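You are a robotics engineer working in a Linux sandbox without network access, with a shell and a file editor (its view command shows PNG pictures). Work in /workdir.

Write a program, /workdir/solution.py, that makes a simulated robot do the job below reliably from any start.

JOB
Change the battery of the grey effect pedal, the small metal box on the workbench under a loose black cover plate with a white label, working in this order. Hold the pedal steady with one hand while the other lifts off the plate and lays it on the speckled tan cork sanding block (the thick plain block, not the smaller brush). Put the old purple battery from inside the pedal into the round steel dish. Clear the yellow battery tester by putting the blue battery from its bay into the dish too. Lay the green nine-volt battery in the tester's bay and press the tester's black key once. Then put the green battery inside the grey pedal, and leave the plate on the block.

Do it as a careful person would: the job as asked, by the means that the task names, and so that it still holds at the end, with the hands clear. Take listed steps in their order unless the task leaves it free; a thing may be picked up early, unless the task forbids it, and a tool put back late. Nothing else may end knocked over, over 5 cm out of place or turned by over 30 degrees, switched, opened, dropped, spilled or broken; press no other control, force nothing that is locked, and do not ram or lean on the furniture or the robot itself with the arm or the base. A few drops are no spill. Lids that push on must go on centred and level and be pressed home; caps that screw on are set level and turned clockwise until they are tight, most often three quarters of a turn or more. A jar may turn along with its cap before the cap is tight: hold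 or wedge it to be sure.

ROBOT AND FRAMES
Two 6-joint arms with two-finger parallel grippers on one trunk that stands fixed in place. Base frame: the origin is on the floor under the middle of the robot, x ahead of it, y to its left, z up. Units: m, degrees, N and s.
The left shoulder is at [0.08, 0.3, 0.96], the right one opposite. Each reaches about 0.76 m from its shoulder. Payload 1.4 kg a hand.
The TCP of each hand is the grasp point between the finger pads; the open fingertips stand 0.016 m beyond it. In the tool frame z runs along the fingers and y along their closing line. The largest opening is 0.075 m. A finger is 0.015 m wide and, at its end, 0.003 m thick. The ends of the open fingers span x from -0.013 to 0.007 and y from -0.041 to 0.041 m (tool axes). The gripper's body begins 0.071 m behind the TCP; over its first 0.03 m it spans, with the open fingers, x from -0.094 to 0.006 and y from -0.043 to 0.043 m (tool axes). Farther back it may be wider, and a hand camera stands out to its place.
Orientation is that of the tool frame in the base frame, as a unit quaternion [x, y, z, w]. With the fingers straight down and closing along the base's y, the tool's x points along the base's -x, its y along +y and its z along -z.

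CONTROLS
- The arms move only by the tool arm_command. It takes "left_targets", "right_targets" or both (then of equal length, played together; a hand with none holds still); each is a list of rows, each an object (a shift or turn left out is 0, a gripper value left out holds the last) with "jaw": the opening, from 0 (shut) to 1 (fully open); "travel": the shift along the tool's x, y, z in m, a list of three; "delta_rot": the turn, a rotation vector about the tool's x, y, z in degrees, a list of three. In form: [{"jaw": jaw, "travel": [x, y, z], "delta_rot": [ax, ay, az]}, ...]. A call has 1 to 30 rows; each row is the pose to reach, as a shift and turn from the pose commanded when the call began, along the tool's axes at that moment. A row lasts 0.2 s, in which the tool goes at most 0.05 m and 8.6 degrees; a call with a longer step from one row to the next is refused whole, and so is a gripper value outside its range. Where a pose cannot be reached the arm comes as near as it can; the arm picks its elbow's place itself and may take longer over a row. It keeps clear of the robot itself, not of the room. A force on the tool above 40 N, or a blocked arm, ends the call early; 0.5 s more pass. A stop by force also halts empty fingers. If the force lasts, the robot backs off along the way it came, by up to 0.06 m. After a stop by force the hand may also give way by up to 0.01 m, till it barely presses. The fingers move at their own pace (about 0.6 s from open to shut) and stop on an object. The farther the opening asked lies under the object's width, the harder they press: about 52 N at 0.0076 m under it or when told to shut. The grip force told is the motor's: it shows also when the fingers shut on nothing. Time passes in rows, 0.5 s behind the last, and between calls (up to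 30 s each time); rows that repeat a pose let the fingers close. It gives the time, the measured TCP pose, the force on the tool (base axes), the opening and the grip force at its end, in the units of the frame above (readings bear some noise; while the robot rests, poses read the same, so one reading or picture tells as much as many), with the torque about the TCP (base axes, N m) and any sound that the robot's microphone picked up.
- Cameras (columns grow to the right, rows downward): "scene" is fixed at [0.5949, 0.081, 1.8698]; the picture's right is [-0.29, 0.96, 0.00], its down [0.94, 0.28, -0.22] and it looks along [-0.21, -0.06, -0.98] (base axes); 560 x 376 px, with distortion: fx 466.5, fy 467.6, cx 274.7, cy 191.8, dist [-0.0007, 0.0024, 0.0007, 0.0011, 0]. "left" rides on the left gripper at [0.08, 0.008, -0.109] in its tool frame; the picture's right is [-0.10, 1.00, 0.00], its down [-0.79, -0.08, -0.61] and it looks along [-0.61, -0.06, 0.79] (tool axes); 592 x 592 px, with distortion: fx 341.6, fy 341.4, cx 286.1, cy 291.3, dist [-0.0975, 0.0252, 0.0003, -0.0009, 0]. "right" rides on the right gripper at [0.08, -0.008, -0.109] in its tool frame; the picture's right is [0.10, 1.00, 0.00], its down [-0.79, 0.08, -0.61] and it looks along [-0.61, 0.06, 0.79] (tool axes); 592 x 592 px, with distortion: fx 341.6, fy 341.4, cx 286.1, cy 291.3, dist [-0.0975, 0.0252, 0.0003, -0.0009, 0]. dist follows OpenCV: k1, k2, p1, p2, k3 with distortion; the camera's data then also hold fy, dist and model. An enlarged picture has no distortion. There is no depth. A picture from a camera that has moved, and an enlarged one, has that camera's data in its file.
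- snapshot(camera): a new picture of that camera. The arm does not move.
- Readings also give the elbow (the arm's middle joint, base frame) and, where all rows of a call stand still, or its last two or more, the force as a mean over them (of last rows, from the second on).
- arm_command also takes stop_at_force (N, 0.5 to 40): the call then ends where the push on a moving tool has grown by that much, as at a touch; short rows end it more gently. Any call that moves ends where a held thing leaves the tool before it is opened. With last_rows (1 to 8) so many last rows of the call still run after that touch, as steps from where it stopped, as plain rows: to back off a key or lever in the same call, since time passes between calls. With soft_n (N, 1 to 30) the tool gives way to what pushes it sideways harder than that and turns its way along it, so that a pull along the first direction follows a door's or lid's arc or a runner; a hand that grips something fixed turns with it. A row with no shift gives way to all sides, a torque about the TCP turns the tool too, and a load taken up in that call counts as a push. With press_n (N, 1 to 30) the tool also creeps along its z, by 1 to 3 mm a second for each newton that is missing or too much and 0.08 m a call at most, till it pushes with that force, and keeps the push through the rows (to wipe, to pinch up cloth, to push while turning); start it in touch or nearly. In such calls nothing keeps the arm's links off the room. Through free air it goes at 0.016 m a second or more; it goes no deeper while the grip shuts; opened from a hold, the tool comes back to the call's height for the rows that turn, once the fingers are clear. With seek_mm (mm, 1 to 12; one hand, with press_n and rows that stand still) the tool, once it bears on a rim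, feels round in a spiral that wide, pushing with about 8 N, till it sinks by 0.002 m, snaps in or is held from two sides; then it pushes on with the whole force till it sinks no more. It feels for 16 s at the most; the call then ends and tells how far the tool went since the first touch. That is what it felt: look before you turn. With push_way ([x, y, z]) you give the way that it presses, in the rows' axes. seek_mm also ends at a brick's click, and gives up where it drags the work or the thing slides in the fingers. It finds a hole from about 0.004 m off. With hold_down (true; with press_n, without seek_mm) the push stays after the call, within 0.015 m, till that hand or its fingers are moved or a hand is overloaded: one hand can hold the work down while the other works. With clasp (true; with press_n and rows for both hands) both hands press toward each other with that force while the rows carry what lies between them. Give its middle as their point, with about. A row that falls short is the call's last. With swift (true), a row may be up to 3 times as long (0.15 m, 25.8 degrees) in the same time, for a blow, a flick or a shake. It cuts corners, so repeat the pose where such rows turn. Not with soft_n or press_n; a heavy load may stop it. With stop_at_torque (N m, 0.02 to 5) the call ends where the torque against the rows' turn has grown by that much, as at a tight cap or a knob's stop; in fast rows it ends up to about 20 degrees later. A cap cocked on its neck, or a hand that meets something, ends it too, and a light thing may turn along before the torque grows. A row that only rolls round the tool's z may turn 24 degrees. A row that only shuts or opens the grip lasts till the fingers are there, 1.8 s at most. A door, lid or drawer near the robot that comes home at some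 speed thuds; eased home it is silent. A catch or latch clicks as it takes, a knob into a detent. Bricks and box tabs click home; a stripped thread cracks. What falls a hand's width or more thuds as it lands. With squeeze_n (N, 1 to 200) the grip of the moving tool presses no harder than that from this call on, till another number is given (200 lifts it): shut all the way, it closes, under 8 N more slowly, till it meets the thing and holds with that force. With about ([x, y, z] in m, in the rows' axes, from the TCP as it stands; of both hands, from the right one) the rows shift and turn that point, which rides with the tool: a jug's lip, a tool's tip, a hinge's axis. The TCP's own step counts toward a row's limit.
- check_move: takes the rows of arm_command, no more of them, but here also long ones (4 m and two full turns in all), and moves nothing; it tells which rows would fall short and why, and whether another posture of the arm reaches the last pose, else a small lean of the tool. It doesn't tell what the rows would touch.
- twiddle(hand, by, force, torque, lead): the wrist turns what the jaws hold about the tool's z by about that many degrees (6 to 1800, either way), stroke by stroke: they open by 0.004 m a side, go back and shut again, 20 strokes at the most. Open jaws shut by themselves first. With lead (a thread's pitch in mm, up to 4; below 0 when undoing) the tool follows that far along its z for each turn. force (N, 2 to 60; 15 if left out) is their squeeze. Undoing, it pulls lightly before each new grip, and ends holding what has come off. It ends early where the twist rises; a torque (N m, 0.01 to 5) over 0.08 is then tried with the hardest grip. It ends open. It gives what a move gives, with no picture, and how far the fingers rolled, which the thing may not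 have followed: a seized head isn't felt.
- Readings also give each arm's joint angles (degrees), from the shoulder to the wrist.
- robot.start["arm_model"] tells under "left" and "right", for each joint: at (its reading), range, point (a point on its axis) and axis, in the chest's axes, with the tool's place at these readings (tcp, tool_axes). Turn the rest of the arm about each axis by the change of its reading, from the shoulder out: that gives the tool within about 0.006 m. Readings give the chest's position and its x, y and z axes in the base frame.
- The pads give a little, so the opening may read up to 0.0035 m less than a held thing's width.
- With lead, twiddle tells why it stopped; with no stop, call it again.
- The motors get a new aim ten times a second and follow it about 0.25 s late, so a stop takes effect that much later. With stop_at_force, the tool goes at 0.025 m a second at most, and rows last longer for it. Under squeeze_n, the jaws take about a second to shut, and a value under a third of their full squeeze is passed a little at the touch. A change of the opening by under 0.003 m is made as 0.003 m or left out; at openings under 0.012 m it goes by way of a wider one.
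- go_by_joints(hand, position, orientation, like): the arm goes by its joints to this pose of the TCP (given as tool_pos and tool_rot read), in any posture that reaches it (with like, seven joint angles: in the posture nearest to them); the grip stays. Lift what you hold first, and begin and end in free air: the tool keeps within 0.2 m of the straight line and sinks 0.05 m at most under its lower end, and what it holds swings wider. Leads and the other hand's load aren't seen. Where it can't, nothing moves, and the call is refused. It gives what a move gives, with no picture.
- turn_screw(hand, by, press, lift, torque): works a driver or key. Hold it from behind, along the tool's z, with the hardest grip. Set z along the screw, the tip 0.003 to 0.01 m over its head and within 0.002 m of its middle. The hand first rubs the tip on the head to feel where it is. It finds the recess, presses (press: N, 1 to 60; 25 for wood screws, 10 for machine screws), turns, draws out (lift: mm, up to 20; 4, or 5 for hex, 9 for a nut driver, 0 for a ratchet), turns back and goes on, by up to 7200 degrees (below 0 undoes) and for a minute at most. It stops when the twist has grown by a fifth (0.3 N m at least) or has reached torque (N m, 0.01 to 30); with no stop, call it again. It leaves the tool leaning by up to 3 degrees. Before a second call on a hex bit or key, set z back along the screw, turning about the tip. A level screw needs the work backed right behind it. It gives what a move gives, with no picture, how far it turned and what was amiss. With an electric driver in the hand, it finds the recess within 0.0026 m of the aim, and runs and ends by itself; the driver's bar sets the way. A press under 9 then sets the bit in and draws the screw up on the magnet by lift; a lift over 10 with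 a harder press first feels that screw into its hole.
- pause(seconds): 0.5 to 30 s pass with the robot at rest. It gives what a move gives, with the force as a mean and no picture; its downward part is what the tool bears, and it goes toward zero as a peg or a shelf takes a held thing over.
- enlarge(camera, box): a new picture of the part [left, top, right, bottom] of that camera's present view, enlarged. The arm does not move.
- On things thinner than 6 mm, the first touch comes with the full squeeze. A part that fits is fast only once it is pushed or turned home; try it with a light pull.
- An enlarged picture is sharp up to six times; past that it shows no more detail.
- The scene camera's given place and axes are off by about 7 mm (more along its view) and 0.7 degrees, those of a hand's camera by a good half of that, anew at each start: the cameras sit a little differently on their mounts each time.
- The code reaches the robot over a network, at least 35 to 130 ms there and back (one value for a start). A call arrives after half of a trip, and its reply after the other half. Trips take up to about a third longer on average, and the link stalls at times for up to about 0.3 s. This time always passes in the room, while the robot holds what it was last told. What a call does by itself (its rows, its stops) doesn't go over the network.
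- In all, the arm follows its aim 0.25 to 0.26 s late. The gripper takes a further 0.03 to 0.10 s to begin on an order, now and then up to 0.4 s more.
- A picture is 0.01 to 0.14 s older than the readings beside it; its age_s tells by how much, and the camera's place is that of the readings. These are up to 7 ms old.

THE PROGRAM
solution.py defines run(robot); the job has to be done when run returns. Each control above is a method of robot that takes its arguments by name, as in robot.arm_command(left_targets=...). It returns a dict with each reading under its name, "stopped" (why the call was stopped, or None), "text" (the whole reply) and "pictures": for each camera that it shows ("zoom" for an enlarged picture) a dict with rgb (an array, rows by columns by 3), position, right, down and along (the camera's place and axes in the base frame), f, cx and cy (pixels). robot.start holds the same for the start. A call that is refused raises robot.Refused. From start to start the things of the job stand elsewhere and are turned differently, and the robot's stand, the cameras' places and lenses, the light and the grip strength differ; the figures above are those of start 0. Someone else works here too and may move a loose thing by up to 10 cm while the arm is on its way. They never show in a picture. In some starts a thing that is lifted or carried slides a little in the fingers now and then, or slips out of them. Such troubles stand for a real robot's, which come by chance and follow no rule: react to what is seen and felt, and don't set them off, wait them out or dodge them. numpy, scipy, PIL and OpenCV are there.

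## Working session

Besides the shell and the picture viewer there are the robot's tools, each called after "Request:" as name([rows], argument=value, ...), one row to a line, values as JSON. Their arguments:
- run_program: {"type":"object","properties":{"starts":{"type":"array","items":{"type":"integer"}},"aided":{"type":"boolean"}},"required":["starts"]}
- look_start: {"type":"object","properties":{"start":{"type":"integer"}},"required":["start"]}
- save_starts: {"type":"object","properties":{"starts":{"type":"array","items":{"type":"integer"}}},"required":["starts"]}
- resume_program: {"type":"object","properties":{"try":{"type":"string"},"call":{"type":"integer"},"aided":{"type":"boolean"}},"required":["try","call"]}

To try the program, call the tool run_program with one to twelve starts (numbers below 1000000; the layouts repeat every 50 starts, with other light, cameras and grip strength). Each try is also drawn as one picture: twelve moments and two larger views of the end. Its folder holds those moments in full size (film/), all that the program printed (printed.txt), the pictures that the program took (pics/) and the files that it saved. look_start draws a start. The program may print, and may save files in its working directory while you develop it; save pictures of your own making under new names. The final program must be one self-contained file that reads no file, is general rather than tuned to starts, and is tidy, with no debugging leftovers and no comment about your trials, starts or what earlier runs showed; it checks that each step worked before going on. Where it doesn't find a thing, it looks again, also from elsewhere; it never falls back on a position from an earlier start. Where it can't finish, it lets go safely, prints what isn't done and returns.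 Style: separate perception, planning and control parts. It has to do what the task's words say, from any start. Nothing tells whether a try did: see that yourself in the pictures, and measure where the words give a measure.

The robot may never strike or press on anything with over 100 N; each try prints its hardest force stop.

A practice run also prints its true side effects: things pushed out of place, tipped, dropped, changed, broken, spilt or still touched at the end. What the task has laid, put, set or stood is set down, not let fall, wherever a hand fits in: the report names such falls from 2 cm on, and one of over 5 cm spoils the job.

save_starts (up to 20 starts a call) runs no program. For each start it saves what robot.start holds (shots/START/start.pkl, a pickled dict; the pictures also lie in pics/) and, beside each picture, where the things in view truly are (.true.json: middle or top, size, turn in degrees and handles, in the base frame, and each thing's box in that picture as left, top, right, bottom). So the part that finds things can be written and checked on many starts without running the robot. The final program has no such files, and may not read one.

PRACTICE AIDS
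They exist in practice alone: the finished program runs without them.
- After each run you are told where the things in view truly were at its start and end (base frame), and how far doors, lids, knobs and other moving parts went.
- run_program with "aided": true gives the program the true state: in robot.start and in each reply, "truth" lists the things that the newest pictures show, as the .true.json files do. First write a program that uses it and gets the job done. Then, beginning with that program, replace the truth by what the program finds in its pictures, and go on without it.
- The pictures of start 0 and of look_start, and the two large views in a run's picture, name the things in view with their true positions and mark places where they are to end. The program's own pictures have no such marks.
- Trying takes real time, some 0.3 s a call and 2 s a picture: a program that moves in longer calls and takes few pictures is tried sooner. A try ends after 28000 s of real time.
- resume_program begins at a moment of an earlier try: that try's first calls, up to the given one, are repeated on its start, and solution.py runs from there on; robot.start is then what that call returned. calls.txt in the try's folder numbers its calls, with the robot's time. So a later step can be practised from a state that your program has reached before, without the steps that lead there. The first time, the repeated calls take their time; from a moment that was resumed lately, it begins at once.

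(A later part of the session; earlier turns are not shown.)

```bash
cd /workdir; cat src/34_scene.py src/40_arm_model.py
```

```text
# ======================================================================================
# Perception: keeping track of the things
# ======================================================================================

class Scene:
    """Where the things of the job are believed to be."""

    def __init__(self):
        self.pedal, self.plate = Thing("pedal", pedal_shape()), Thing("plate", plate_shape())
        self.tester, self.block = Thing("tester", tester_shape()), Thing("block", block_shape())
        self.dish = Thing("dish", dish_shape())
        self.purple, self.blue, self.green = self.batteries = [
            Thing(f"{colour} battery", battery_shape(colour)) for colour in ("purple", "blue", "green")]
        self.things = [self.plate, self.pedal, self.tester, self.block, self.dish, *self.batteries]

    def standing(self, *but):
        return [t for t in self.things if t.pose is not None and not t.held and t not in but]

    def covered(self, thing):
        """Whether the plate lies over a thing."""
        if self.plate.pose is None or thing.pose is None or self.plate.held:
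            return False
        offset = self.plate.pose.p - thing.pose.p
        return np.linalg.norm(offset[:2]) < 0.04 and offset[2] > 0.01

    def exposed(self):
        """The things worth looking for: not those in a hand or under the plate."""
        for thing in self.things:
            hidden = (thing is self.block and self.covered(thing)
                      or thing is self.purple and self.covered(self.pedal))
            if not thing.held and not hidden:
                yield thing

    def loose(self, thing):
        """Whether a thing may lie on others, in any attitude."""
        return thing in self.batteries or (thing is self.plate and thing.pose is not None)

    def support(self, xy, *but):
        """The height of the uppermost surface at a place."""
        heights = BENCH + np.arange(140) * 0.5 * MM
        column = np.c_[np.tile(xy[:2], (len(heights), 1)), heights]
        solid = [heights[t.shape.distance(t.pose.local(column)) < 0.2 * MM] for t in self.standing(*but)]
        return np.concatenate([[BENCH], *solid]).max()

    def skyline(self, xy, radius, *but):
        """The top of the tallest thing within a radius of a place."""
        tops = [BENCH]
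        for thing in self.standing(*but):
            beside = np.abs(thing.pose.local([*xy[:2], thing.pose.p[2]])) - thing.shape.extent
            if np.linalg.norm(np.maximum(beside, 0)) < radius:
                tops.append(thing.top)
        return max(tops)

    def floors(self, thing, pose):
        """Heights on which a thing may lie level: under its middle, and under all of it."""
        if thing is self.plate:
            return [self.skyline(pose.p, MM, thing)]
        spots = [pose.p, *pose(np.array(list(itertools.product((-0.8, 0.8), repeat=3))) * thing.shape.extent)]
        heights = [self.support(spot, thing) for spot in spots]
        return sorted({heights[0], max(heights)})

    def settled(self, thing):
        """The level pose on a surface that is nearest to where the thing is believed to be."""
        axes, half = upright(thing)
        frame = thing.pose @ axes
        z = min(self.floors(thing, thing.pose) + half[2], key=lambda z: abs(z - frame.p[2]))
        return Pose((*frame.p[:2], z), turn(Z, frame.yaw)) @ axes.inverse()

    @staticmethod
    def borne_out(fit, thing):
        if fit.seen[thing.name] < 14:
            return False
        if thing.shape.colour is None:
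            return fit.quality(thing) >= 0.52
        return fit.quality(thing) >= 0.6 and fit.colouring(thing) > 0.3

    def track(self, view, camera_spread, screens=(), close=True):
        """Match a picture with the beliefs; gives the fit, the things in it, and those missing.

        Only a close picture moves a belief. `screens` are further things that hide others.
        """
        others = self.standing() + list(screens)
        subjects = [t for t in self.standing() if len(Edges(view, view.pose, t, others)) >= 14
                    and not (close and np.linalg.norm(t.pose.p - view.pose.p) > 0.42)]
        fit, missing = None, []
        while subjects:
            last, fit = fit, Fit(view, camera_spread,
                                 [(t, t.doubt if close else t.doubt + ROUGH) for t in subjects],
                                 [t for t in others if t not in subjects])
            if last is None:
                fit.search()
            else:
                fit.poses = [last.camera] + [last.pose_of(thing) for thing in subjects]
                fit.refine((3, 2, 1.5, 1.5))
            found = [thing for thing in subjects if self.borne_out(fit, thing)]
            missing += [t for t in subjects if t not in found and fit.quality(t) < 0.35
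                        and fit.seen[t.name] >= 20 and fit.shown[t.name] > 0.4]
            if found == subjects:
                level = np.diag([0, 0, 1, 1, 1, 0])
                for thing in found * close:
                    thing.pose, thing.trust = fit.pose_of(thing), max(thing.trust, fit.quality(thing))
                    thing.doubt = FINE + level @ fit.covariance(thing) @ level
                return fit, found, missing
            subjects = found
        return None, [], missing

    def find(self, thing, view, camera, screens=(), least=0.0):
        """Look all over a picture for a match of at least this quality; tells if there is one."""
        others, best = self.standing(thing) + list(screens), (0, None)
        for odds, pose, doubt in self._guesses(thing, view, camera):
            fit = Fit(view, spread(0, 0), [(thing.at(pose), doubt)], others, camera)
            fit.search(draws=16 if doubt is TUMBLED else 8, keep=2)
            quality, shown = fit.quality(thing), fit.shown[thing.name]
            merit = odds + quality * min(1, 0.7 + shown / 2) - 0.004 * fit.cost
            if (merit > best[0] and shown > 0.3 + 0.3 * thing.trust and quality >= least
                    and self.borne_out(fit, thing) and not self._clashes(thing, fit.pose_of(thing))):
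                best = merit, fit
                if merit > 0.87:
                    break
        if best[1] is None:
            return False
        self._adopt(thing, best[1].pose_of(thing), best[1].covariance(thing))
        return True

    def _clashes(self, thing, pose):
        """Whether a pose would put a thing well inside another that has been measured."""
        core = pose(0.6 * thing.shape.balls[:, :3])
        return self.loose(thing) and any(
            other.measured and other.shape.distance(other.pose.local(core)).min() < -2 * MM
            for other in self.standing(thing))

    def _adopt(self, thing, pose, doubt):
        """Believe a pose, the way round that is likeliest, and level if it is nearly so."""
        twins = [pose @ twin for twin in thing.shape.twins]
        if thing.pose is not None:
            twins.sort(key=lambda twin: twin.gap(thing.pose)[1])
        elif thing is self.pedal and self.plate.pose is not None:
            twins.sort(key=lambda twin: twin.local(self.plate.pose.p)[0])
        thing.pose, thing.doubt, thing.trust = twins[0], ROUGH + doubt, 0.0
        if self.loose(thing) and np.less(thing.pose.gap(self.settled(thing)), (6 * MM, 6)).all():
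            thing.pose, thing.doubt = self.settled(thing), ROUGH

    def _guesses(self, thing, view, camera):
        """Poses that the thing may have in a picture: (bonus for being likely, pose, spread)."""
        shape, level, loose = thing.shape, spread(4 * MM, 6, 0, 0), self.loose(thing)
        for pose in self._first_guesses(thing):
            yield 0.15 * (loose and thing.pose is None), pose, level
        if thing.pose is not None:
            yield -0.05 * (abs(thing.pose.R[2, 2]) < 0.7), thing.pose, thing.doubt + level
            for pose in self._leanings(thing, camera) if shape.colour and thing.handled else ():
                yield -0.04, pose, spread(3 * MM, 6, 1.5 * MM, 4)
        floor = BENCH + (0.015 if loose else 2 * self.pedal.shape.foot * (thing is self.plate))
        top = floor + shape.foot + shape.extent[2]
        spots = [spot for spot in Overhead(view, camera, top).spots(shape) if spot[0] > 0.25]
        if not loose:
            for _, x, y, yaw in spots:
                yield 0.0, Pose((x, y, floor + shape.foot), turn(Z, yaw)), level
            return
        sides = [np.eye(3), turn(X, 90), turn(Y, 90), turn(Y, -90)] if shape.colour else [np.eye(3)]
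        for side, (_, x, y, yaw) in itertools.product(sides, spots[:3]):
            R, height = turn(Z, yaw) @ side, np.abs(side[2]) @ shape.extent
            sight = np.array([x, y, top]) - camera.p

            def over(level_of_floor):
                return Pose(camera.p + sight * (level_of_floor + height - camera.p[2]) / sight[2], R)
            floors = {floor for z in (BENCH, 0.895, 0.91, 0.925) for floor in self.floors(thing, over(z))}
            for floor in sorted(floors):
                if any(abs(floor - z) < MM for z in self.floors(thing, over(floor))):
                    yield -0.05 * (side[2, 2] < 0.5), over(floor), level
            if abs(side[2, 0]) < 0.5:
                yield -0.12 - 0.05 * (side[2, 2] < 0.5), over(np.mean(list(floors)) + 3 * MM), TUMBLED

    def _leanings(self, thing, camera):
        """Poses on the line of sight to a battery in which both its sides rest on something."""
        others, balls, axes = self.standing(thing), thing.shape.balls, upright(thing)[0]
        level = turn(Z, (thing.pose @ axes).yaw)
        step = unit(camera.p - thing.pose.p) * MM
        for k, sign in itertools.product((0, 1), (1, -1)):
            side, rests = axes.local(balls[:, :3])[:, 1 - k], []
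            for angle in range(8, 40, 4):
                pose = Pose(thing.pose.p - 8 * step, turn(level[:, k], sign * angle) @ level @ axes.R.T)
                while clearance(balls, pose, others) < -0.3 * MM:
                    pose = pose.shifted(step)
                gap = max(clearance(balls[half], pose, others) for half in (side > MM, side < -MM))
                rests.append((gap, angle, pose))
            if min(rests)[0] < 2 * MM:
                yield min(rests)[2]

    def _first_guesses(self, thing):
        """Where the task's words put a thing: under the plate, in the pedal or in the bay."""
        if thing is self.pedal and self.plate.pose is not None:
            under = Pose([*self.plate.pose.p[:2], BENCH + thing.shape.foot], turn(Z, self.plate.pose.yaw))
            return [under @ Pose(X * x * MM) for x in (24, -24, 12, -12, 0)]
        if thing is self.purple and self.pedal.pose is not None:
            return [self.pedal.pose @ Pose(COMPARTMENT + Z * thing.shape.foot, turn(Z, -90))]
        if thing is self.blue and self.tester.pose is not None:
            return [self.tester.pose @ Pose(BAY + Z * thing.shape.foot)]
        return []

    @staticmethod
    def read_print(battery, view, camera):
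        """Turn the belief about a battery end for end if the print on its face says so."""
        word = np.array([(x, y, 8.5) for x in (-16, -14, -12, -10, 9, 11, 13) for y in (3, 4.5, 6)]) * MM
        pose = battery.pose @ Pose(R=turn(X, 180 * (battery.pose.R[2, 2] < -0.5)))
        poses = [pose @ twin for twin in battery.shape.twins]
        pixels = np.array([view.project(pose(word), camera) for pose in poses])
        shown = view.shows(pixels).all(0)
        if shown.sum() >= 8 and pose.R[:, 2] @ unit(camera.p - pose.p) > 0.3:
            here, there = view.sample(view.rgb.min(-1), pixels[:, shown]).mean(1)
            battery.pose = poses[int(there > 1.1 * here)]

    @staticmethod
    def bare_places(view, camera):
        """Places on the bare bench, each with its distance from anything else in the picture."""
        chart = Overhead(view, camera, BENCH)
        valid, wood = chart.look("valid") > 0.5, chart.look("wood")
        bare = cv2.medianBlur(np.uint8((wood > 0.5) | ~valid), 5)
        room = cv2.distanceTransform(bare, cv2.DIST_L2, 5) * chart.CELL * valid
        # The bench begins at the row from which on most of what is in view is wood.
        share = wood[:, 40:-40].sum(1) / np.maximum(valid[:, 40:-40].sum(1), 1)
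        edge = np.argmax(np.cumsum(0.4 - share[:140]))
        room = np.minimum(room, 0.7 * chart.CELL * (np.arange(len(room)) - edge)[:, None])
        return [(chart.CORNER + chart.CELL * np.array([i, j]), room[i, j])
                for i in range(40, 200, 8) for j in range(110, 370, 8) if room[i, j] > 0.028]


class Calibration:
    """Where a tool truly is: offsets of the joints and a twist, learned from its camera."""

    def __init__(self, model):
        self.model, self.state, self.last = model, np.zeros(12), None
        self.cov = np.zeros((12, 12))
        self.cov[:6, :6] = np.diag(np.square([0.3, 0.7, 0.9, 1.3, 1.3, 2.0]))
        self.cov[6:, 6:] = spread(11 * MM, 1.0, 6 * MM)
        self.map_shifts = []

    def pose(self, q):
        return self.model.forward(q + self.state[:6])[0].nudged(self.state[6:])

    def solve(self, poses):
        """Joint readings at which the tool truly has these poses, and their margins."""
        back = Rotation.from_rotvec(-self.state[9:]).as_matrix()
        q, margin = self.model.inverse(poses.p.reshape(-1, 3) - self.state[6:9],
                                       back @ poses.R.reshape(-1, 3, 3))
        shape = poses.p.shape[:-1]
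        return (q - self.state[:6]).reshape(*shape, 6), margin.reshape(shape)

    def spare(self, poses):
        """The margins of the arm itself, which can be at full stretch when its readings are not.

        All beliefs share a level shift from the base frame; the readings, on average, do not.
        """
        shift = np.mean(self.map_shifts or [np.zeros(3)], 0) * [1, 1, 0]
        margin = self.model.inverse(poses.p.reshape(-1, 3) - shift, poses.R.reshape(-1, 3, 3))[1]
        return margin.reshape(poses.p.shape[:-1])

    def _slopes(self, q, point):
        tool, slopes = self.model.slopes(q + self.state[:6])
        slopes = np.hstack([slopes, np.eye(6)])
        slopes[:3] += np.cross(slopes[3:].T, point - self.pose(q).p).T
        return slopes

    def expect(self, q, camera, jolted=False):
        """The spread of the camera's pose; it has grown with the way since the last picture."""
        way = 1.0 if self.last is None else min(1.0, np.linalg.norm(q - self.last) / 30)
        self.cov[6:, 6:] += spread((0.6 + 1.0 * way + 6 * jolted) * MM, 0.08 + 0.3 * way + 1.5 * jolted)
        self.last, slopes = q, self._slopes(q, camera.p)
        return slopes @ self.cov @ slopes.T

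    def learn(self, q, fit):
        slopes = self._slopes(q, fit.priors[0].p)
        before, after = slopes @ self.cov @ slopes.T, fit.covariance()
        gain = self.cov @ slopes.T @ np.linalg.inv(before)
        self.state = self.state + gain @ fit.priors[0].twist_to(fit.camera)
        self.cov = self.cov - gain @ (before - after) @ gain.T
        self.map_shifts.append(self.pose(q).p - self.model.forward(q)[0].p)


# ======================================================================================
# Planning: the arm's geometry
# ======================================================================================

class Kinematics:
    """A turret, three pitch joints in one plane, a wrist that swings out of it, and a roll."""

    def __init__(self, model, chest):
        self.joints = [k for k, axis in enumerate(model["axis"]) if np.linalg.norm(axis) > 0.5]
        self.at = np.array(model["at"])[self.joints]
        self.limits = np.array(model["range"])[self.joints]
        self.points = chest(np.array(model["point"])[self.joints])
        self.axes = unit(np.array(model["axis"])[self.joints] @ chest.R.T)
        self.tool = chest @ Pose(model["tcp"],
                                 Rotation.from_matrix(np.array(model["tool_axes"]).T).as_matrix())
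        wrist = self.points[5] + self.axes[5] * (self.axes[5] @ (self.points[4] - self.points[5]))
        self.wrist_in_tool = self.tool.local(wrist)
        outward = np.cross(self.axes[1], Z)
        shoulder, elbow, knuckle, centre = (
            complex((p - self.points[0]) @ outward, p[2]) for p in (*self.points[1:4], wrist))
        self.shoulder, self.links = shoulder, np.array([elbow - shoulder, knuckle - elbow])
        self.last_link = centre - knuckle
        self.signs = np.array([np.sign(self.axes[0, 2]), 1, 1, 1,
                               np.sign(np.cross(self.axes[4], self.tool.R[:, 2]) @ self.axes[1]),
                               np.sign(self.axes[5] @ self.tool.R[:, 2])])
        self.pitch_at = np.angle(complex(self.tool.R[:, 2] @ outward, self.tool.R[2, 2]))
        self.zero = self._angles(self.tool.p[None], self.tool.R[None])[0][0]

    def forward(self, q):
        """The tool's pose, and a point on each joint's axis with that axis."""
        moved, points, axes = Pose(), [], []
        for point, axis, angle in zip(self.points, self.axes, q - self.at):
            points.append(moved(point))
            axes.append(moved.R @ axis)
            R = turn(axis, angle)
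            moved = moved @ Pose(point - R @ point, R)
        return moved @ self.tool, np.array(points), np.array(axes)

    def slopes(self, q):
        """The tool's pose, and its twist for a degree of each joint."""
        tool, points, axes = self.forward(q)
        return tool, np.radians(np.vstack([np.cross(axes, tool.p - points).T, axes.T]))

    def spine(self, q):
        """Points along the middle of the arm from the elbow to the wrist, and of the hand."""
        tool, points, _ = self.forward(q)
        wrist = tool(self.wrist_in_tool)
        return (np.vstack([np.linspace(points[2], points[3], 12), np.linspace(points[3], wrist, 4)]),
                np.linspace(wrist, tool([-0.015, 0, -0.06]), 6))

    def jostling(self, q, obstacles):
        """The cost of coming near the other arm, which the robot would not allow."""
        others = [thing.spine for thing in obstacles if thing.spine]
        if not others:
            return 0.0
        arm, hand = self.spine(q)
        gap = min(min(cdist(np.vstack([arm, hand]), a).min(), cdist(arm, h).min()) for a, h in others)
        return (max(0.0, 0.17 - gap) / 0.015) ** 2 if gap > 0.138 else np.inf

    def _angles(self, p, R):
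        wrist = p + R @ self.wrist_in_tool
        flat = (wrist - self.points[0]) * [1, 1, 0]
        outward = unit(flat)
        normal, along = np.cross(Z, outward), R[:, :, 2]
        pitch = np.arctan2(along[:, 2], (along * outward).sum(1))
        span = (np.linalg.norm(flat, axis=1) + 1j * wrist[:, 2] - self.shoulder
                - self.last_link * np.exp(1j * (pitch - self.pitch_at)))
        a, b = np.abs(self.links)
        cosine = (np.abs(span) ** 2 + a * a - b * b) / (2 * a * np.abs(span))
        upper = a * np.exp(1j * (np.angle(span) + np.arccos(np.clip(cosine, -1, 1))))
        first, second = -np.angle(upper), -np.angle(span - upper)
        hinge = np.cross(along, normal)
        angles = np.stack([np.arctan2(outward[:, 1], outward[:, 0]), first, second - first,
                           -pitch - second, np.arcsin((along * normal).sum(1)),
                           np.arctan2((hinge * R[:, :, 1]).sum(1), -(hinge * R[:, :, 0]).sum(1))], 1)
        return np.degrees(angles), np.abs(cosine) - 1

    def inverse(self, p, R):
        """Joint angles for arrays of poses, and how many degrees each keeps from its limits."""
        angles, excess = self._angles(p, R)
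        middle = self.limits.mean(1)
        q = middle + wrap(self.at + self.signs * (angles - self.zero) - middle)
        margin = np.minimum(q - self.limits[:, 0], self.limits[:, 1] - q).min(1)
        return q, np.minimum(margin, -excess * 600)


def finger_section(z):
    """Back edge (x) and thickness of a finger at z along the tool, in mm."""
    return (np.interp(z, [-55, -48, -32, 16], [-94, -72, -49, -5]),
            np.interp(z, [-62, -14, 16], [23, 7, 3]))


@functools.lru_cache(64)
def hand_balls(opening, side):
    """Balls (x, y, z, radius) that cover a hand, in its tool frame; the fingers are points."""
    half, balls = opening / MM / 2, []
    for z in (*np.arange(16, -21, -3), -26, -33, -40, -48, -55, -62, -71):
        back, thick = finger_section(z)
        for x, y, s in itertools.product(np.linspace(6.5, back, 3 if z > -10 else 5),
                                         (0, thick), (1, -1)):
            balls.append((x, s * (half + y), z, 0))
    balls += [(x, y, -84, 16) for x in np.linspace(-80, -8, 5) for y in np.linspace(-34, 34, 4)]
    balls += [(-44, 0, z, 36) for z in (-115, -145, -175, -205)]
    balls += [(x, 0, -124, 12) for x in (0, 20, 40, 60)] + [(88, 8 * side, -122, 22)]
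    return np.array(balls) * MM


def clearance(balls, pose, things, cap=0.03, floor=True):
    """The least gap between balls carried at `pose` and the things or the bench."""
    points, radii = pose(balls[:, :3]), balls[:, 3]
    gap = min(cap, (points[:, 2] - radii).min() - BENCH) if floor else cap
    for thing in things:
        local = thing.pose.local(points)
        near = (np.abs(local) < thing.shape.extent + (radii + gap)[:, None]).all(1) if gap > 0 else []
        if np.any(near):
            gap = min(gap, (thing.shape.distance(local[near]) - radii[near]).min())
    return gap


def hand_shape(opening, side):
    """A hand as boxes, for the other hand to keep away from."""
    half, shape = opening / MM / 2, Shape()
    for low, high in ((-4, 16), (-18, -4), (-32, -18), (-46, -32), (-72, -46)):
        back, thick = finger_section(low)
        shape.box((back, 6.5), (-half - thick, half + thick), (low, high))
    shape.box((-96, 8), (-50, 50), (-100, -70))
    shape.box((-85, -5), (-40, 40), (-260, -100)).box((-5, 70), (-10, 10), (-136, -112))
    return shape.box((68, 108), (8 * side - 20, 8 * side + 20), (-142, -102)).done()
```

```bash
cd /workdir; for s in 72 74 80 73; do echo == $s; grep -n -A400 "INJECTED" runs/031_start$s/trace.txt | grep -v "   #" | cut -c1-260 | head -24; done; ls runs/031_start72 runs/031_start72/film
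```

```text
== 72
70:PRINT INJECTED DROP at 0.11
72-PRINT Trying again: the plate slipped out of the left hand.
73-MOVE plate
76-INSPECT plate
79-  look #63 right 4.6s/m15 corr [ 0.6  0.5 -1.   0.   0.2  0.2] pla 0.98/170 e[ 4.8 -1.4  0.5]0 | ped 0.88/240 e[ 4.7 -1.4  0. ]-1 | tes 0.90/49 e[ 2.1 -0.4  0. ]-1 | blo 0.92/92 e[ 6.2 -2.  -0. ]-0 | dis 0.86/141 e[ 5.9 -2.  -0. ]
82-  look #66 left 1.8s/m17 corr [ 0.8  2.1  0.5 -0.1 -0.5  0.1] pla 0.88/206 e[ 4.7 -1.7  0.5]0 | ped 0.95/219 e[ 4.8 -1.9  0. ]-1 | tes 0.86/236 e[2.9 0.1 0. ]-1 | blo 0.99/25 e[ 6.1 -2.  -0. ]-0 | dis 0.85/161 e[ 6.2 -2.  -0. ] | blu 0.98/29 e[ 4.7 -2.   0.
83- plan 0.3s None
84-PRINT Stopping: no hand can take the plate to the block.
86-PRINT Not done: hold the pedal and lay its plate on the block
87-TRUTH ped [470. -70. 904.] yaw 0.0 tilt 0; pla [443.   6. 881.] yaw -1.0 tilt 0; blo [410. 170. 895.] yaw -61.0 tilt 0; pur [498. -71. 904.] yaw -90.0 tilt 0; dis [550. 100. 901.] yaw -90.0 tilt 0; blu [ 502. -225.  902.] yaw -90.0 tilt 0; gre [ 384. -190. 
== 74
80:PRINT INJECTED DROP at 0.34
82-PRINT Trying again: the plate slipped out of the left hand.
83-MOVE plate
86-INSPECT plate
89-  look #70 left 1.7s/m17 corr [ 0.2 -0.2  1.2  0.  -0.3 -0.1] pla 0.95/206 e[-9.1 14.1 -0.3]0 | ped 0.93/234 e[-9.3 14.1 -0. ]1 | tes 0.84/236 e[-10.4  16.1   0. ]-0 | blo 0.74/37 e[-9.1 18.2 -0. ]0 | dis 0.83/180 e[-9.1 14.1  0. ] | blu 0.98/29 e[-9.2 14.3
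90- plan 0.2s None
91-PRINT Stopping: no hand can take the plate to the block.
93-PRINT Not done: hold the pedal and lay its plate on the block
94-TRUTH ped [469. -21. 904.] yaw -1.0 tilt 0; pla [427.  84. 881.] yaw -36.0 tilt 0; blo [391. 204. 895.] yaw 82.0 tilt 0; pur [497. -22. 904.] yaw -91.0 tilt 0; dis [537. 145. 901.] yaw -93.0 tilt 0; blu [ 502. -175.  902.] yaw -90.0 tilt 0; gre [368. -99. 8
== 80
63:PRINT INJECTED DROP at 0.43
65-PRINT Trying again: the plate slipped out of the left hand.
66-MOVE plate
69-INSPECT plate
72-  look #56 left 2.2s/m15 corr [ 1.8 -0.2 -0.9  0.4 -0.6 -0.1] pla 0.98/203 e[-8.8  2.7 -0.1]-1 | ped 0.96/229 e[-8.4  2.7  0. ]-1 | tes 0.85/225 e[-10.6   4.6   0. ]-0 | blo 0.83/65 e[-8.   2.8  0. ]-1 | dis 0.84/180 e[-7.8  2.1 -0. ] | blu 0.99/29 e[-9.3  
73- plan 0.3s None
74-PRINT Stopping: no hand can take the plate to the block.
76-PRINT Not done: hold the pedal and lay its plate on the block
77-TRUTH ped [520.  29. 904.] yaw 0.0 tilt 0; pla [470. 126. 881.] yaw 5.0 tilt 0; blo [444. 219. 895.] yaw -169.0 tilt 0; pur [548.  28. 904.] yaw -91.0 tilt 0; dis [600. 200. 901.] yaw -90.0 tilt 0; blu [ 552. -125.  902.] yaw -90.0 tilt 0; gre [ 490. -130. 
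== 73
68:PRINT INJECTED DROP at 0.68
70-PRINT Trying again: the plate slipped out of the left hand.
71-MOVE plate
74-INSPECT plate
77-  look #59 left 5.5s/m14 corr [-0.   1.7  2.3 -0.2  0.1  0.1] pla 0.56/147 e[  8.3 -38.2 -33.2]-1 | ped 0.95/160 e[ -1.1 -25.3   0. ]-0 | blo? 0.49/75 e[  2.5 -24.4  -0. ]0 | dis 0.85/134 e[  0.3 -25.4  -0. ]
78- plan 0.2s None
79-PRINT Stopping: no hand can take the plate to the block.
81-PRINT Not done: hold the pedal and lay its plate on the block
82-TRUTH ped [420.  29. 904.] yaw 0.0 tilt 0; pla [372. 217. 916.] yaw -58.0 tilt 8; blo [361. 282. 895.] yaw -86.0 tilt 0; pur [448.  28. 904.] yaw -91.0 tilt 0; dis [500. 200. 901.] yaw -90.0 tilt 0; blu [ 452. -125.  902.] yaw -90.0 tilt 0; gre [347. -75. 8
runs/031_start72:
calls.txt
film
film.png
looks.pkl
pics
printed.txt
solution.py
trace.txt
v005_scene.jpg
v008_left.jpg
v012_right.jpg
v014_right.jpg
v016_right.jpg
v019_right.jpg
v021_right.jpg
v023_right.jpg
v027_left.jpg
v029_left.jpg
v031_left.jpg
v037_left.jpg
v043_left.jpg
v049_left.jpg
v051_left.jpg
v054_left.jpg
v063_right.jpg
v066_left.jpg

runs/031_start72/film:
00_0s.png
01_11s.png
02_25s.png
03_39s.png
04_53s.png
05_69s.png
06_75s.png
07_85s.png
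08_101s.png
09_117s.png
10_136s.png
11_149s.png
```

```bash
cd /workdir; cat dev/mont.py; python3 dev/mont.py view/a.png 3 0.6 runs/031_start72/v066_left.jpg runs/031_start74/v070_left.jpg runs/031_start80/v056_left.jpg runs/031_start73/v059_left.jpg $(ls runs/031_start78/v*left.jpg | sed -n '12p') $(ls runs/031_start76/v*left.jpg | sed -n '12p')
```

```text
import sys, cv2, numpy as np
def mont(files, out, cols=3, scale=1.0, labels=None):
    ims=[cv2.imread(f) if isinstance(f,str) else f for f in files]
    ims=[cv2.resize(i,None,fx=scale,fy=scale,interpolation=cv2.INTER_AREA if scale<1 else cv2.INTER_CUBIC) for i in ims]
    h=max(i.shape[0] for i in ims); w=max(i.shape[1] for i in ims)
    rows=(len(ims)+cols-1)//cols
    M=np.zeros((rows*h,cols*w,3),np.uint8)
    for k,i in enumerate(ims):
        r,c=divmod(k,cols); M[r*h:r*h+i.shape[0],c*w:c*w+i.shape[1]]=i
        t=labels[k] if labels else (files[k].split('/')[-1] if isinstance(files[k],str) else str(k))
        cv2.putText(M,str(t),(c*w+4,r*h+14),0,0.5,(0,0,0),3); cv2.putText(M,str(t),(c*w+4,r*h+14),0,0.5,(0,255,255),1)
    cv2.imwrite(out,M)
if __name__=='__main__':
    mont(sys.argv[4:],sys.argv[1],int(sys.argv[2]),float(sys.argv[3]))
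```

View /workdir/view/a.png

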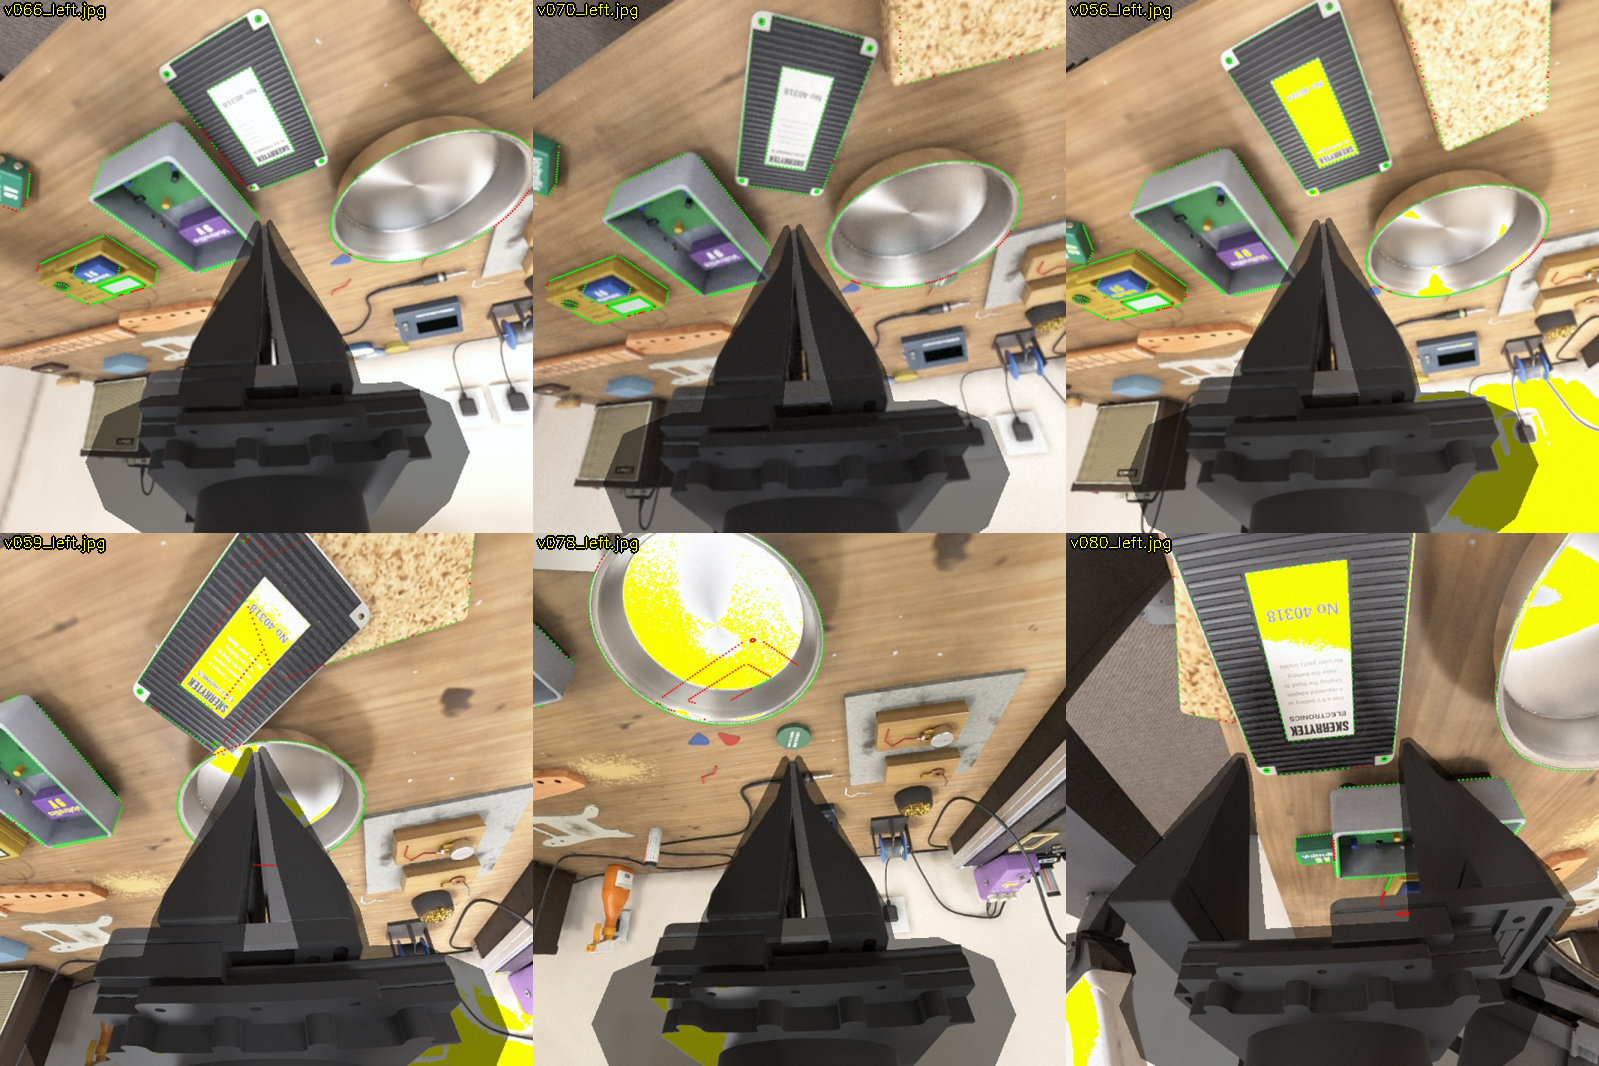

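```bash
cd /workdir; for s in 76 78; do echo == $s; grep -n -A400 "INJECTED" runs/031_start$s/trace.txt | grep -v "   #" | cut -c1-130 | head -48 | grep -v steer; tail -1 runs/031_start$s/trace.txt | cut -c1-200; done; python3 dev/mont.py view/a.png 3 0.9 runs/031_start78/film/11*.png runs/031_start76/film/04*.png runs/031_start76/film/05*.png runs/031_start76/film/06*.png runs/031_start76/film/07*.png $(ls runs/031_start78/v*left.jpg | sed -n '10p')
```

```text
== 76
65:PRINT INJECTED DROP at 0.80
67-PRINT Trying again: the plate slipped out of the left hand.
68-MOVE plate
71-INSPECT plate
74-  look #57 left 1.7s/m15 corr [ 1.4  0.1  1.8 -0.  -0.4  0.1] pla 0.92/206 e[-11.3  -6.6   1.1]-0 | ped 0.96/221 e[-10.3  -6.7 
75-INSPECT pedal
78-  look #60 right 1.7s/m16 corr [ 0.3 -1.8  1.8  0.2 -0.1  0.3] pla 0.95/154 e[-10.9  -7.    0.9]-0 | ped 0.88/239 e[-10.5  -6.1
80- approach right pedal cost 0.65 at [511.9 -62.2 936.1] yaw 45 pitch 30 roll 0 open 26
82-  look #63 right 0.9s/m35 corr [-1.4 -0.1  0.5 -0.2  0.1 -0.2] pla 0.89/58 e[-11.   -7.4   0.8]-1 | ped 0.86/182 e[-10.3  -5.7 
84-  look #65 right 1.0s/m35 corr [ 0.  -0.3  0.7 -0.  -0.1 -0.1] pla 0.89/56 e[-11.   -7.4   0.7]-1 | ped 0.88/173 e[-10.5  -5.5 
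88-  look #68 right 1.1s/m35 corr [-0.4 -0.  -0.1 -0.   0.  -0. ] pla 0.89/56 e[-11.   -7.5   0.7]-1 | ped 0.85/164 e[-10.3  -5.4 
91-  lowered; off by [-1.5  0.1 -3.1] (0.0025, 0.00125) {}
94- approach left plate cost 0.65 at [387.6  62.5 919.3] yaw -85 pitch 15 roll 0 open 75
96-  look #73 left 1.3s/m24 corr [-1.1  1.3 -1.2  0.2  0.3  0.4] pla 0.96/156 e[-12.1  -6.9   0.7]0 | ped 0.90/179 e[-10.8  -6.1  
98-  look #75 left 1.4s/m25 corr [-0.9 -0.8  0.2 -0.  -0.  -0.3] pla 0.95/164 e[-12.1  -6.8   0.7]0 | ped 0.83/147 e[-10.8  -5.9  
104-  look #80 left 1.5s/m25 corr [-0.1 -0.2 -0.2 -0.1  0.  -0. ] pla 0.95/164 e[-12.1  -6.7   0.7]0 | ped 0.84/143 e[-10.7  -5.9 
110-  look #85 left 1.4s/m25 corr [-0.1 -0.2 -0.  -0.   0.  -0. ] pla 0.95/164 e[-12.1  -6.7   0.6]0 | ped 0.84/142 e[-10.6  -5.7 
116-  look #90 left 1.3s/m25 corr [ 0.2  0.2 -0.1  0.  -0.   0. ] pla 0.95/164 e[-12.1  -6.8   0.6]0 | ped 0.84/142 e[-10.8  -5.8 
119-  lowered; off by [ 2.6 -3.1  2.5] (0.0, np.float64(0.00373951461675918)) {}
122-PRINT Trying again: the left hand missed the plate.
124-MOVE plate
127-INSPECT plate
130-  look #99 left 5.8s/m15 corr [-0.8 -0.9  1.4  0.1 -0.  -0.4] pla? 0.32/151 e[34.9 26.2 12.6]-12 | ped 0.93/196 e[-11.7  -5.8 
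132-  survey #101 6.4s pla 0.30/206 e[-15.4  -5.4 -17.5]-0 | ped 0.91/250 e[-11.7  -5.8   0. ]-0 | tes 0.81/198 e[-9.4 -5.8  0. ]0
134-  look #103 left 6.0s/m12 corr [ 1.3  1.1 -1.  -0.1 -0.1  0.2] pla 0.98/206 e[-12.3  -6.5   0.6]1 | ped 0.97/191 e[-12.  -6.  
135-INSPECT pedal
138-  look #106 right 4.0s/m17 corr [ 1.2  0.2 -0.7  0.1  0.2  0.4] pla 0.98/66 e[-11.9  -6.7   0.6]1 | ped 0.08/161 e[-11.7  -5.5
139- approach right pedal cost 0.65 at [511.2 -61.8 936.1] yaw 49 pitch 30 roll 0 open 26
141-  look #108 right 1.1s/m34 corr [-1.5 -0.1  0.6 -0.2 -0.3 -0.3] ped 0.90/190 e[-11.4  -5.5   0. ]-0 | tes 0.88/36 e[-10.   -5.
143-  look #110 right 1.0s/m34 corr [ 0.  -0.1  0.2  0.  -0.  -0.1] ped 0.85/164 e[-11.3  -5.4   0. ]-1 | tes 0.86/44 e[-9.8 -6.1 
147-  lowered; off by [-1.   0.1 -6.1] (0.0025, 0.00125) {}
149- approach left plate cost 0.22 at [334.4  69.7 907.5] yaw -73 pitch -3 roll 9 open 75
151-  look #115 left 1.1s/m17 corr [-0.8 -1.   0.3 -0.3  0.2  0. ] pla 0.97/206 e[-12.5  -7.    0.5]1 | ped 0.87/110 e[-11.8  -6.9
153-  look #117 left 1.0s/m18 corr [ 0.1  0.3 -0.2 -0.1  0.1 -0.1] pla 0.97/206 e[-12.5  -7.    0.5]1 | ped 0.59/76 e[-11.6  -6.9 
159-  look #122 left 1.0s/m18 corr [ 0.1  0.2 -0.  -0.1  0.  -0. ] pla 0.96/206 e[-12.5  -6.9   0.5]1 | ped 0.64/60 e[-11.6  -7.1 
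162-  lowered; off by [ 2.1 -1.8  0.8] (0.0, np.float64(0.01139822994567615)) {}
165-PRINT Trying again: the left hand missed the plate.
167-MOVE plate
170-INSPECT plate
TRUTH ped [466. -25. 904.] yaw 3.0 tilt 0; pla [ 289. -122.    1.] yaw -49.0 tilt 180; blo [390. 165. 895.] yaw 71.0 tilt 0; pur [494. -25. 904.] yaw -87.0 tilt 0; dis [537. 130. 901.] yaw 159.0 tilt 
== 78
68:PRINT INJECTED DROP at 0.46
70-PRINT Trying again: the plate slipped out of the left hand.
71-MOVE plate
74-INSPECT plate
77-  look #61 left 4.9s/m17 corr [ 1.1  0.8  1.5 -0.4  0.   0.3] pla? 0.32/195 e[30.1 42.8  0.5]-23 | ped 0.96/250 e[4.7 6.4 0. ]-
79-  survey #63 5.4s pla 0.39/206 e[ 64.1 -88.1  49.1]17 | ped 0.92/250 e[4.7 6.4 0. ]-1 | tes 0.79/198 e[1.2 7.6 0. ]-0 | blo 0.9
81-  look #65 right 5.0s/m17 corr [-0.  -0.8  1.8  0.2  0.2 -0.3] pla? 0.12/145 e[ 64.1 -88.1  49.1]17 | ped 0.81/107 e[4.3 7.1 0.
83-  look #67 right 4.3s/m10 corr [ 0.1  0.4  0.7 -0.1 -0.   0.1] pla? 0.13/199 e[ 64.1 -88.1  49.1]17 | ped 0.95/127 e[4.3 7.2 0.
85-  look #69 right 4.6s/m21 corr [-0.  -0.8 -0.3 -0.1  0.  -0.2] pla? 0.29/206 e[ 64.1 -88.1  49.1]17 | ped 0.79/107 e[4.1 7.3 0.
88-  look #72 left 4.9s/m14 corr [-0.7  0.3  0.  -0.1  0.  -0.1] pla? 0.44/206 e[ 61.6 -86.4  48.5]16 | ped 0.97/77 e[5.  6.8 0. ]
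91-  look #75 right 4.2s/m15 corr [ 1.4  0.8 -0.4  0.3  0.2  0.1] pla? 0.52/206 e[ 61.6 -86.4  48.5]16 | ped 0.95/106 e[5.3 6.3 0.
94-  look #78 left 3.6s/m10 corr [ 0.  -1.4  0.  -0.3  0.   0.1] pla? 0.11/121 e[ 61.6 -86.4  48.5]16 | ped 0.91/15 e[5.3 6.9 0. ]
97-  look #81 right 3.7s/m11 corr [-1.4 -2.   0.3  0.4 -0.  -0.1] pla 0.40/161 e[ 60.7 -91.7  48.5]16 | ped 0.98/44 e[5.1 7.  0. ]
99-  look #83 right 4.6s/m19 corr [ 0.4  0.7 -1.4 -0.3  0.   0.3] pla? 0.13/145 e[ 60.7 -91.7  48.5]16 | ped 0.82/87 e[4.9 7.3 0. 
102-  look #86 left 3.2s/m13 corr [ 1.5  0.   1.8 -0.  -0.2  0.2] pla? 0.22/206 e[ 60.7 -91.7  48.5]16 | blo 0.79/99 e[ 6.7  7.5 -
105-  look #89 right 4.2s/m11 corr [ 0.9 -0.2  1.2  0.6 -0.   0.1] pla 0.42/112 e[ 58.8 -92.2  48.5]15 | ped 0.93/66 e[4.9 7.3 0. 
107-  look #91 right 4.7s/m19 corr [-0.5  0.6  0.2 -0.4 -0.2 -0.1] pla? 0.25/164 e[ 58.8 -92.2  48.5]15 | ped 0.89/103 e[4.8 7.3 0
110-  look #94 left 4.4s/m24 corr [-0.7 -0.1 -3.3  0.2  0.4 -0.5] pla? 0.19/183 e[ 58.8 -92.2  48.5]15 | ped 0.98/96 e[5.  6.1 0. 
113-  look #97 right 3.9s/m26 corr [-0.3 -0.6 -0.2 -0.1 -0.1  0. ] pla? 0.07/111 e[ 58.8 -92.2  48.5]15 | ped 0.86/82 e[4.8 7.4 0.
116-  look #100 left 2.8s/m14 corr [ 1.  -0.5  1.3 -0.4 -0.2  0.1] pla? 0.32/81 e[ 58.8 -92.2  48.5]15 | dis 0.99/54 e[ 7.   6.5 -
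119-  look #103 right 1.7s/m13 corr [-1.  -0.7  0.8  0.1 -0.   0.1] pla? 0.00/0 e[ 58.8 -92.2  48.5]15 | tes 0.92/76 e[2.5 7.2 0. 
122-  look #106 left 2.0s/m21 corr [-1.3  0.6 -0.5  0.1  0.  -0.1] pla? 0.25/182 e[ 58.8 -92.2  48.5]15 | ped 0.96/67 e[5.  7.3 0.
125-  look #109 right 2.6s/m24 corr [ 0.1  1.  -0.5 -0.1 -0.3 -0.3] pla 0.62/72 e[  59.5 -102.    47.3]22 | ped 0.98/42 e[5.1 7.3 
127-  look #111 right 2.5s/m10 corr [ 1.5  0.2 -0.9  0.1  0.1  0.1] pla? 0.13/148 e[  59.5 -102.    47.3]22 | ped 0.95/151 e[4.9 6
130-  look #114 left 2.4s/m13 corr [ 1.2  0.1 -0.7  0.5 -0.7 -0.3] pla? 0.23/201 e[  59.5 -102.    47.3]22 | ped 0.96/161 e[5.1 7.
133-  look #117 right 2.9s/m16 corr [ 0.1 -1.2 -0.5  0.2  0.1  0. ] pla? 0.31/206 e[  59.5 -102.    47.3]22 | ped 0.95/133 e[5.1 6
136-  look #120 left 2.3s/m15 corr [-0.7 -1.   2.2 -0.2  0.3 -0. ] pla? 0.23/206 e[  59.5 -102.    47.3]22 | dis 0.92/148 e[ 7.2  
139-  look #123 right 3.2s/m14 corr [-1.4  0.8  1.  -0.4  0.  -0.1] pla? 0.37/112 e[  59.5 -102.    47.3]22 | ped 0.91/165 e[4.9 6
142-  look #126 left 2.2s/m10 corr [ 0.3  0.6 -0.2  0.2  0.1  0.4] pla? 0.28/83 e[  59.5 -102.    47.3]22 | blo 0.97/34 e[6.7 7.2 
145-  look #129 right 2.2s/m12 corr [0.9 1.9 0.6 0.  0.1 0.4] pla? 0.22/206 e[  59.5 -102.    47.3]22 | tes 0.90/164 e[2.3 6.8 0. 
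148-  look #132 left 2.8s/m24 corr [ 0.5 -0.2 -2.2 -0.3  0.  -0.1] pla? 0.19/182 e[  59.5 -102.    47.3]22 | ped 0.97/162 e[5.2 5.
151-  look #135 right 2.3s/m23 corr [ 1.1 -3.2 -0.6 -0.1 -0.1 -0.2] pla? 0.35/195 e[  59.5 -102.    47.3]22 | ped 0.94/152 e[5.5 6
154-  look #138 left 1.9s/m16 corr [ 0.1  0.5  1.2 -0.1  0.1 -0. ] pla? 0.15/183 e[  59.5 -102.    47.3]22 | dis 0.99/40 e[ 6.6  5
157-  look #141 right 2.5s/m17 corr [-1.9  3.   1.2  0.1  0.1  0.1] pla? 0.54/158 e[237.4 192.5   0.5]-59 | tes 0.86/198 e[3.  6.3
160-  look #144 left 2.2s/m19 corr [-0.6 -0.  -0.2 -0.1  0.   0.1] pla? 0.26/182 e[237.4 192.5   0.5]-59 | ped 0.96/83 e[5.4 6.3 0
163-  look #147 right 2.7s/m30 corr [ 0.2 -2.5 -0.3 -0.2 -0.1 -0.1] pla? 0.36/118 e[278.2 178.1   0.5]14 | ped 0.87/204 e[4.8 6.5 
164-PRINT Stopping: the plate cannot be found.
166-PRINT Not done: hold the pedal and lay its plate on the block
167-TRUTH ped [469. -21. 904.] yaw 0.0 tilt 0; pla [410.  75. 881.] yaw -17.0 tilt 180; blo [366. 212. 895.] yaw 96.0 tilt 0; pur 
TRUTH ped [469. -21. 904.] yaw 0.0 tilt 0; pla [410.  75. 881.] yaw -17.0 tilt 180; blo [366. 212. 895.] yaw 96.0 tilt 0; pur [497. -22. 904.] yaw -90.0 tilt 0; dis [523. 142. 901.] yaw -23.0 tilt 0; 
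```

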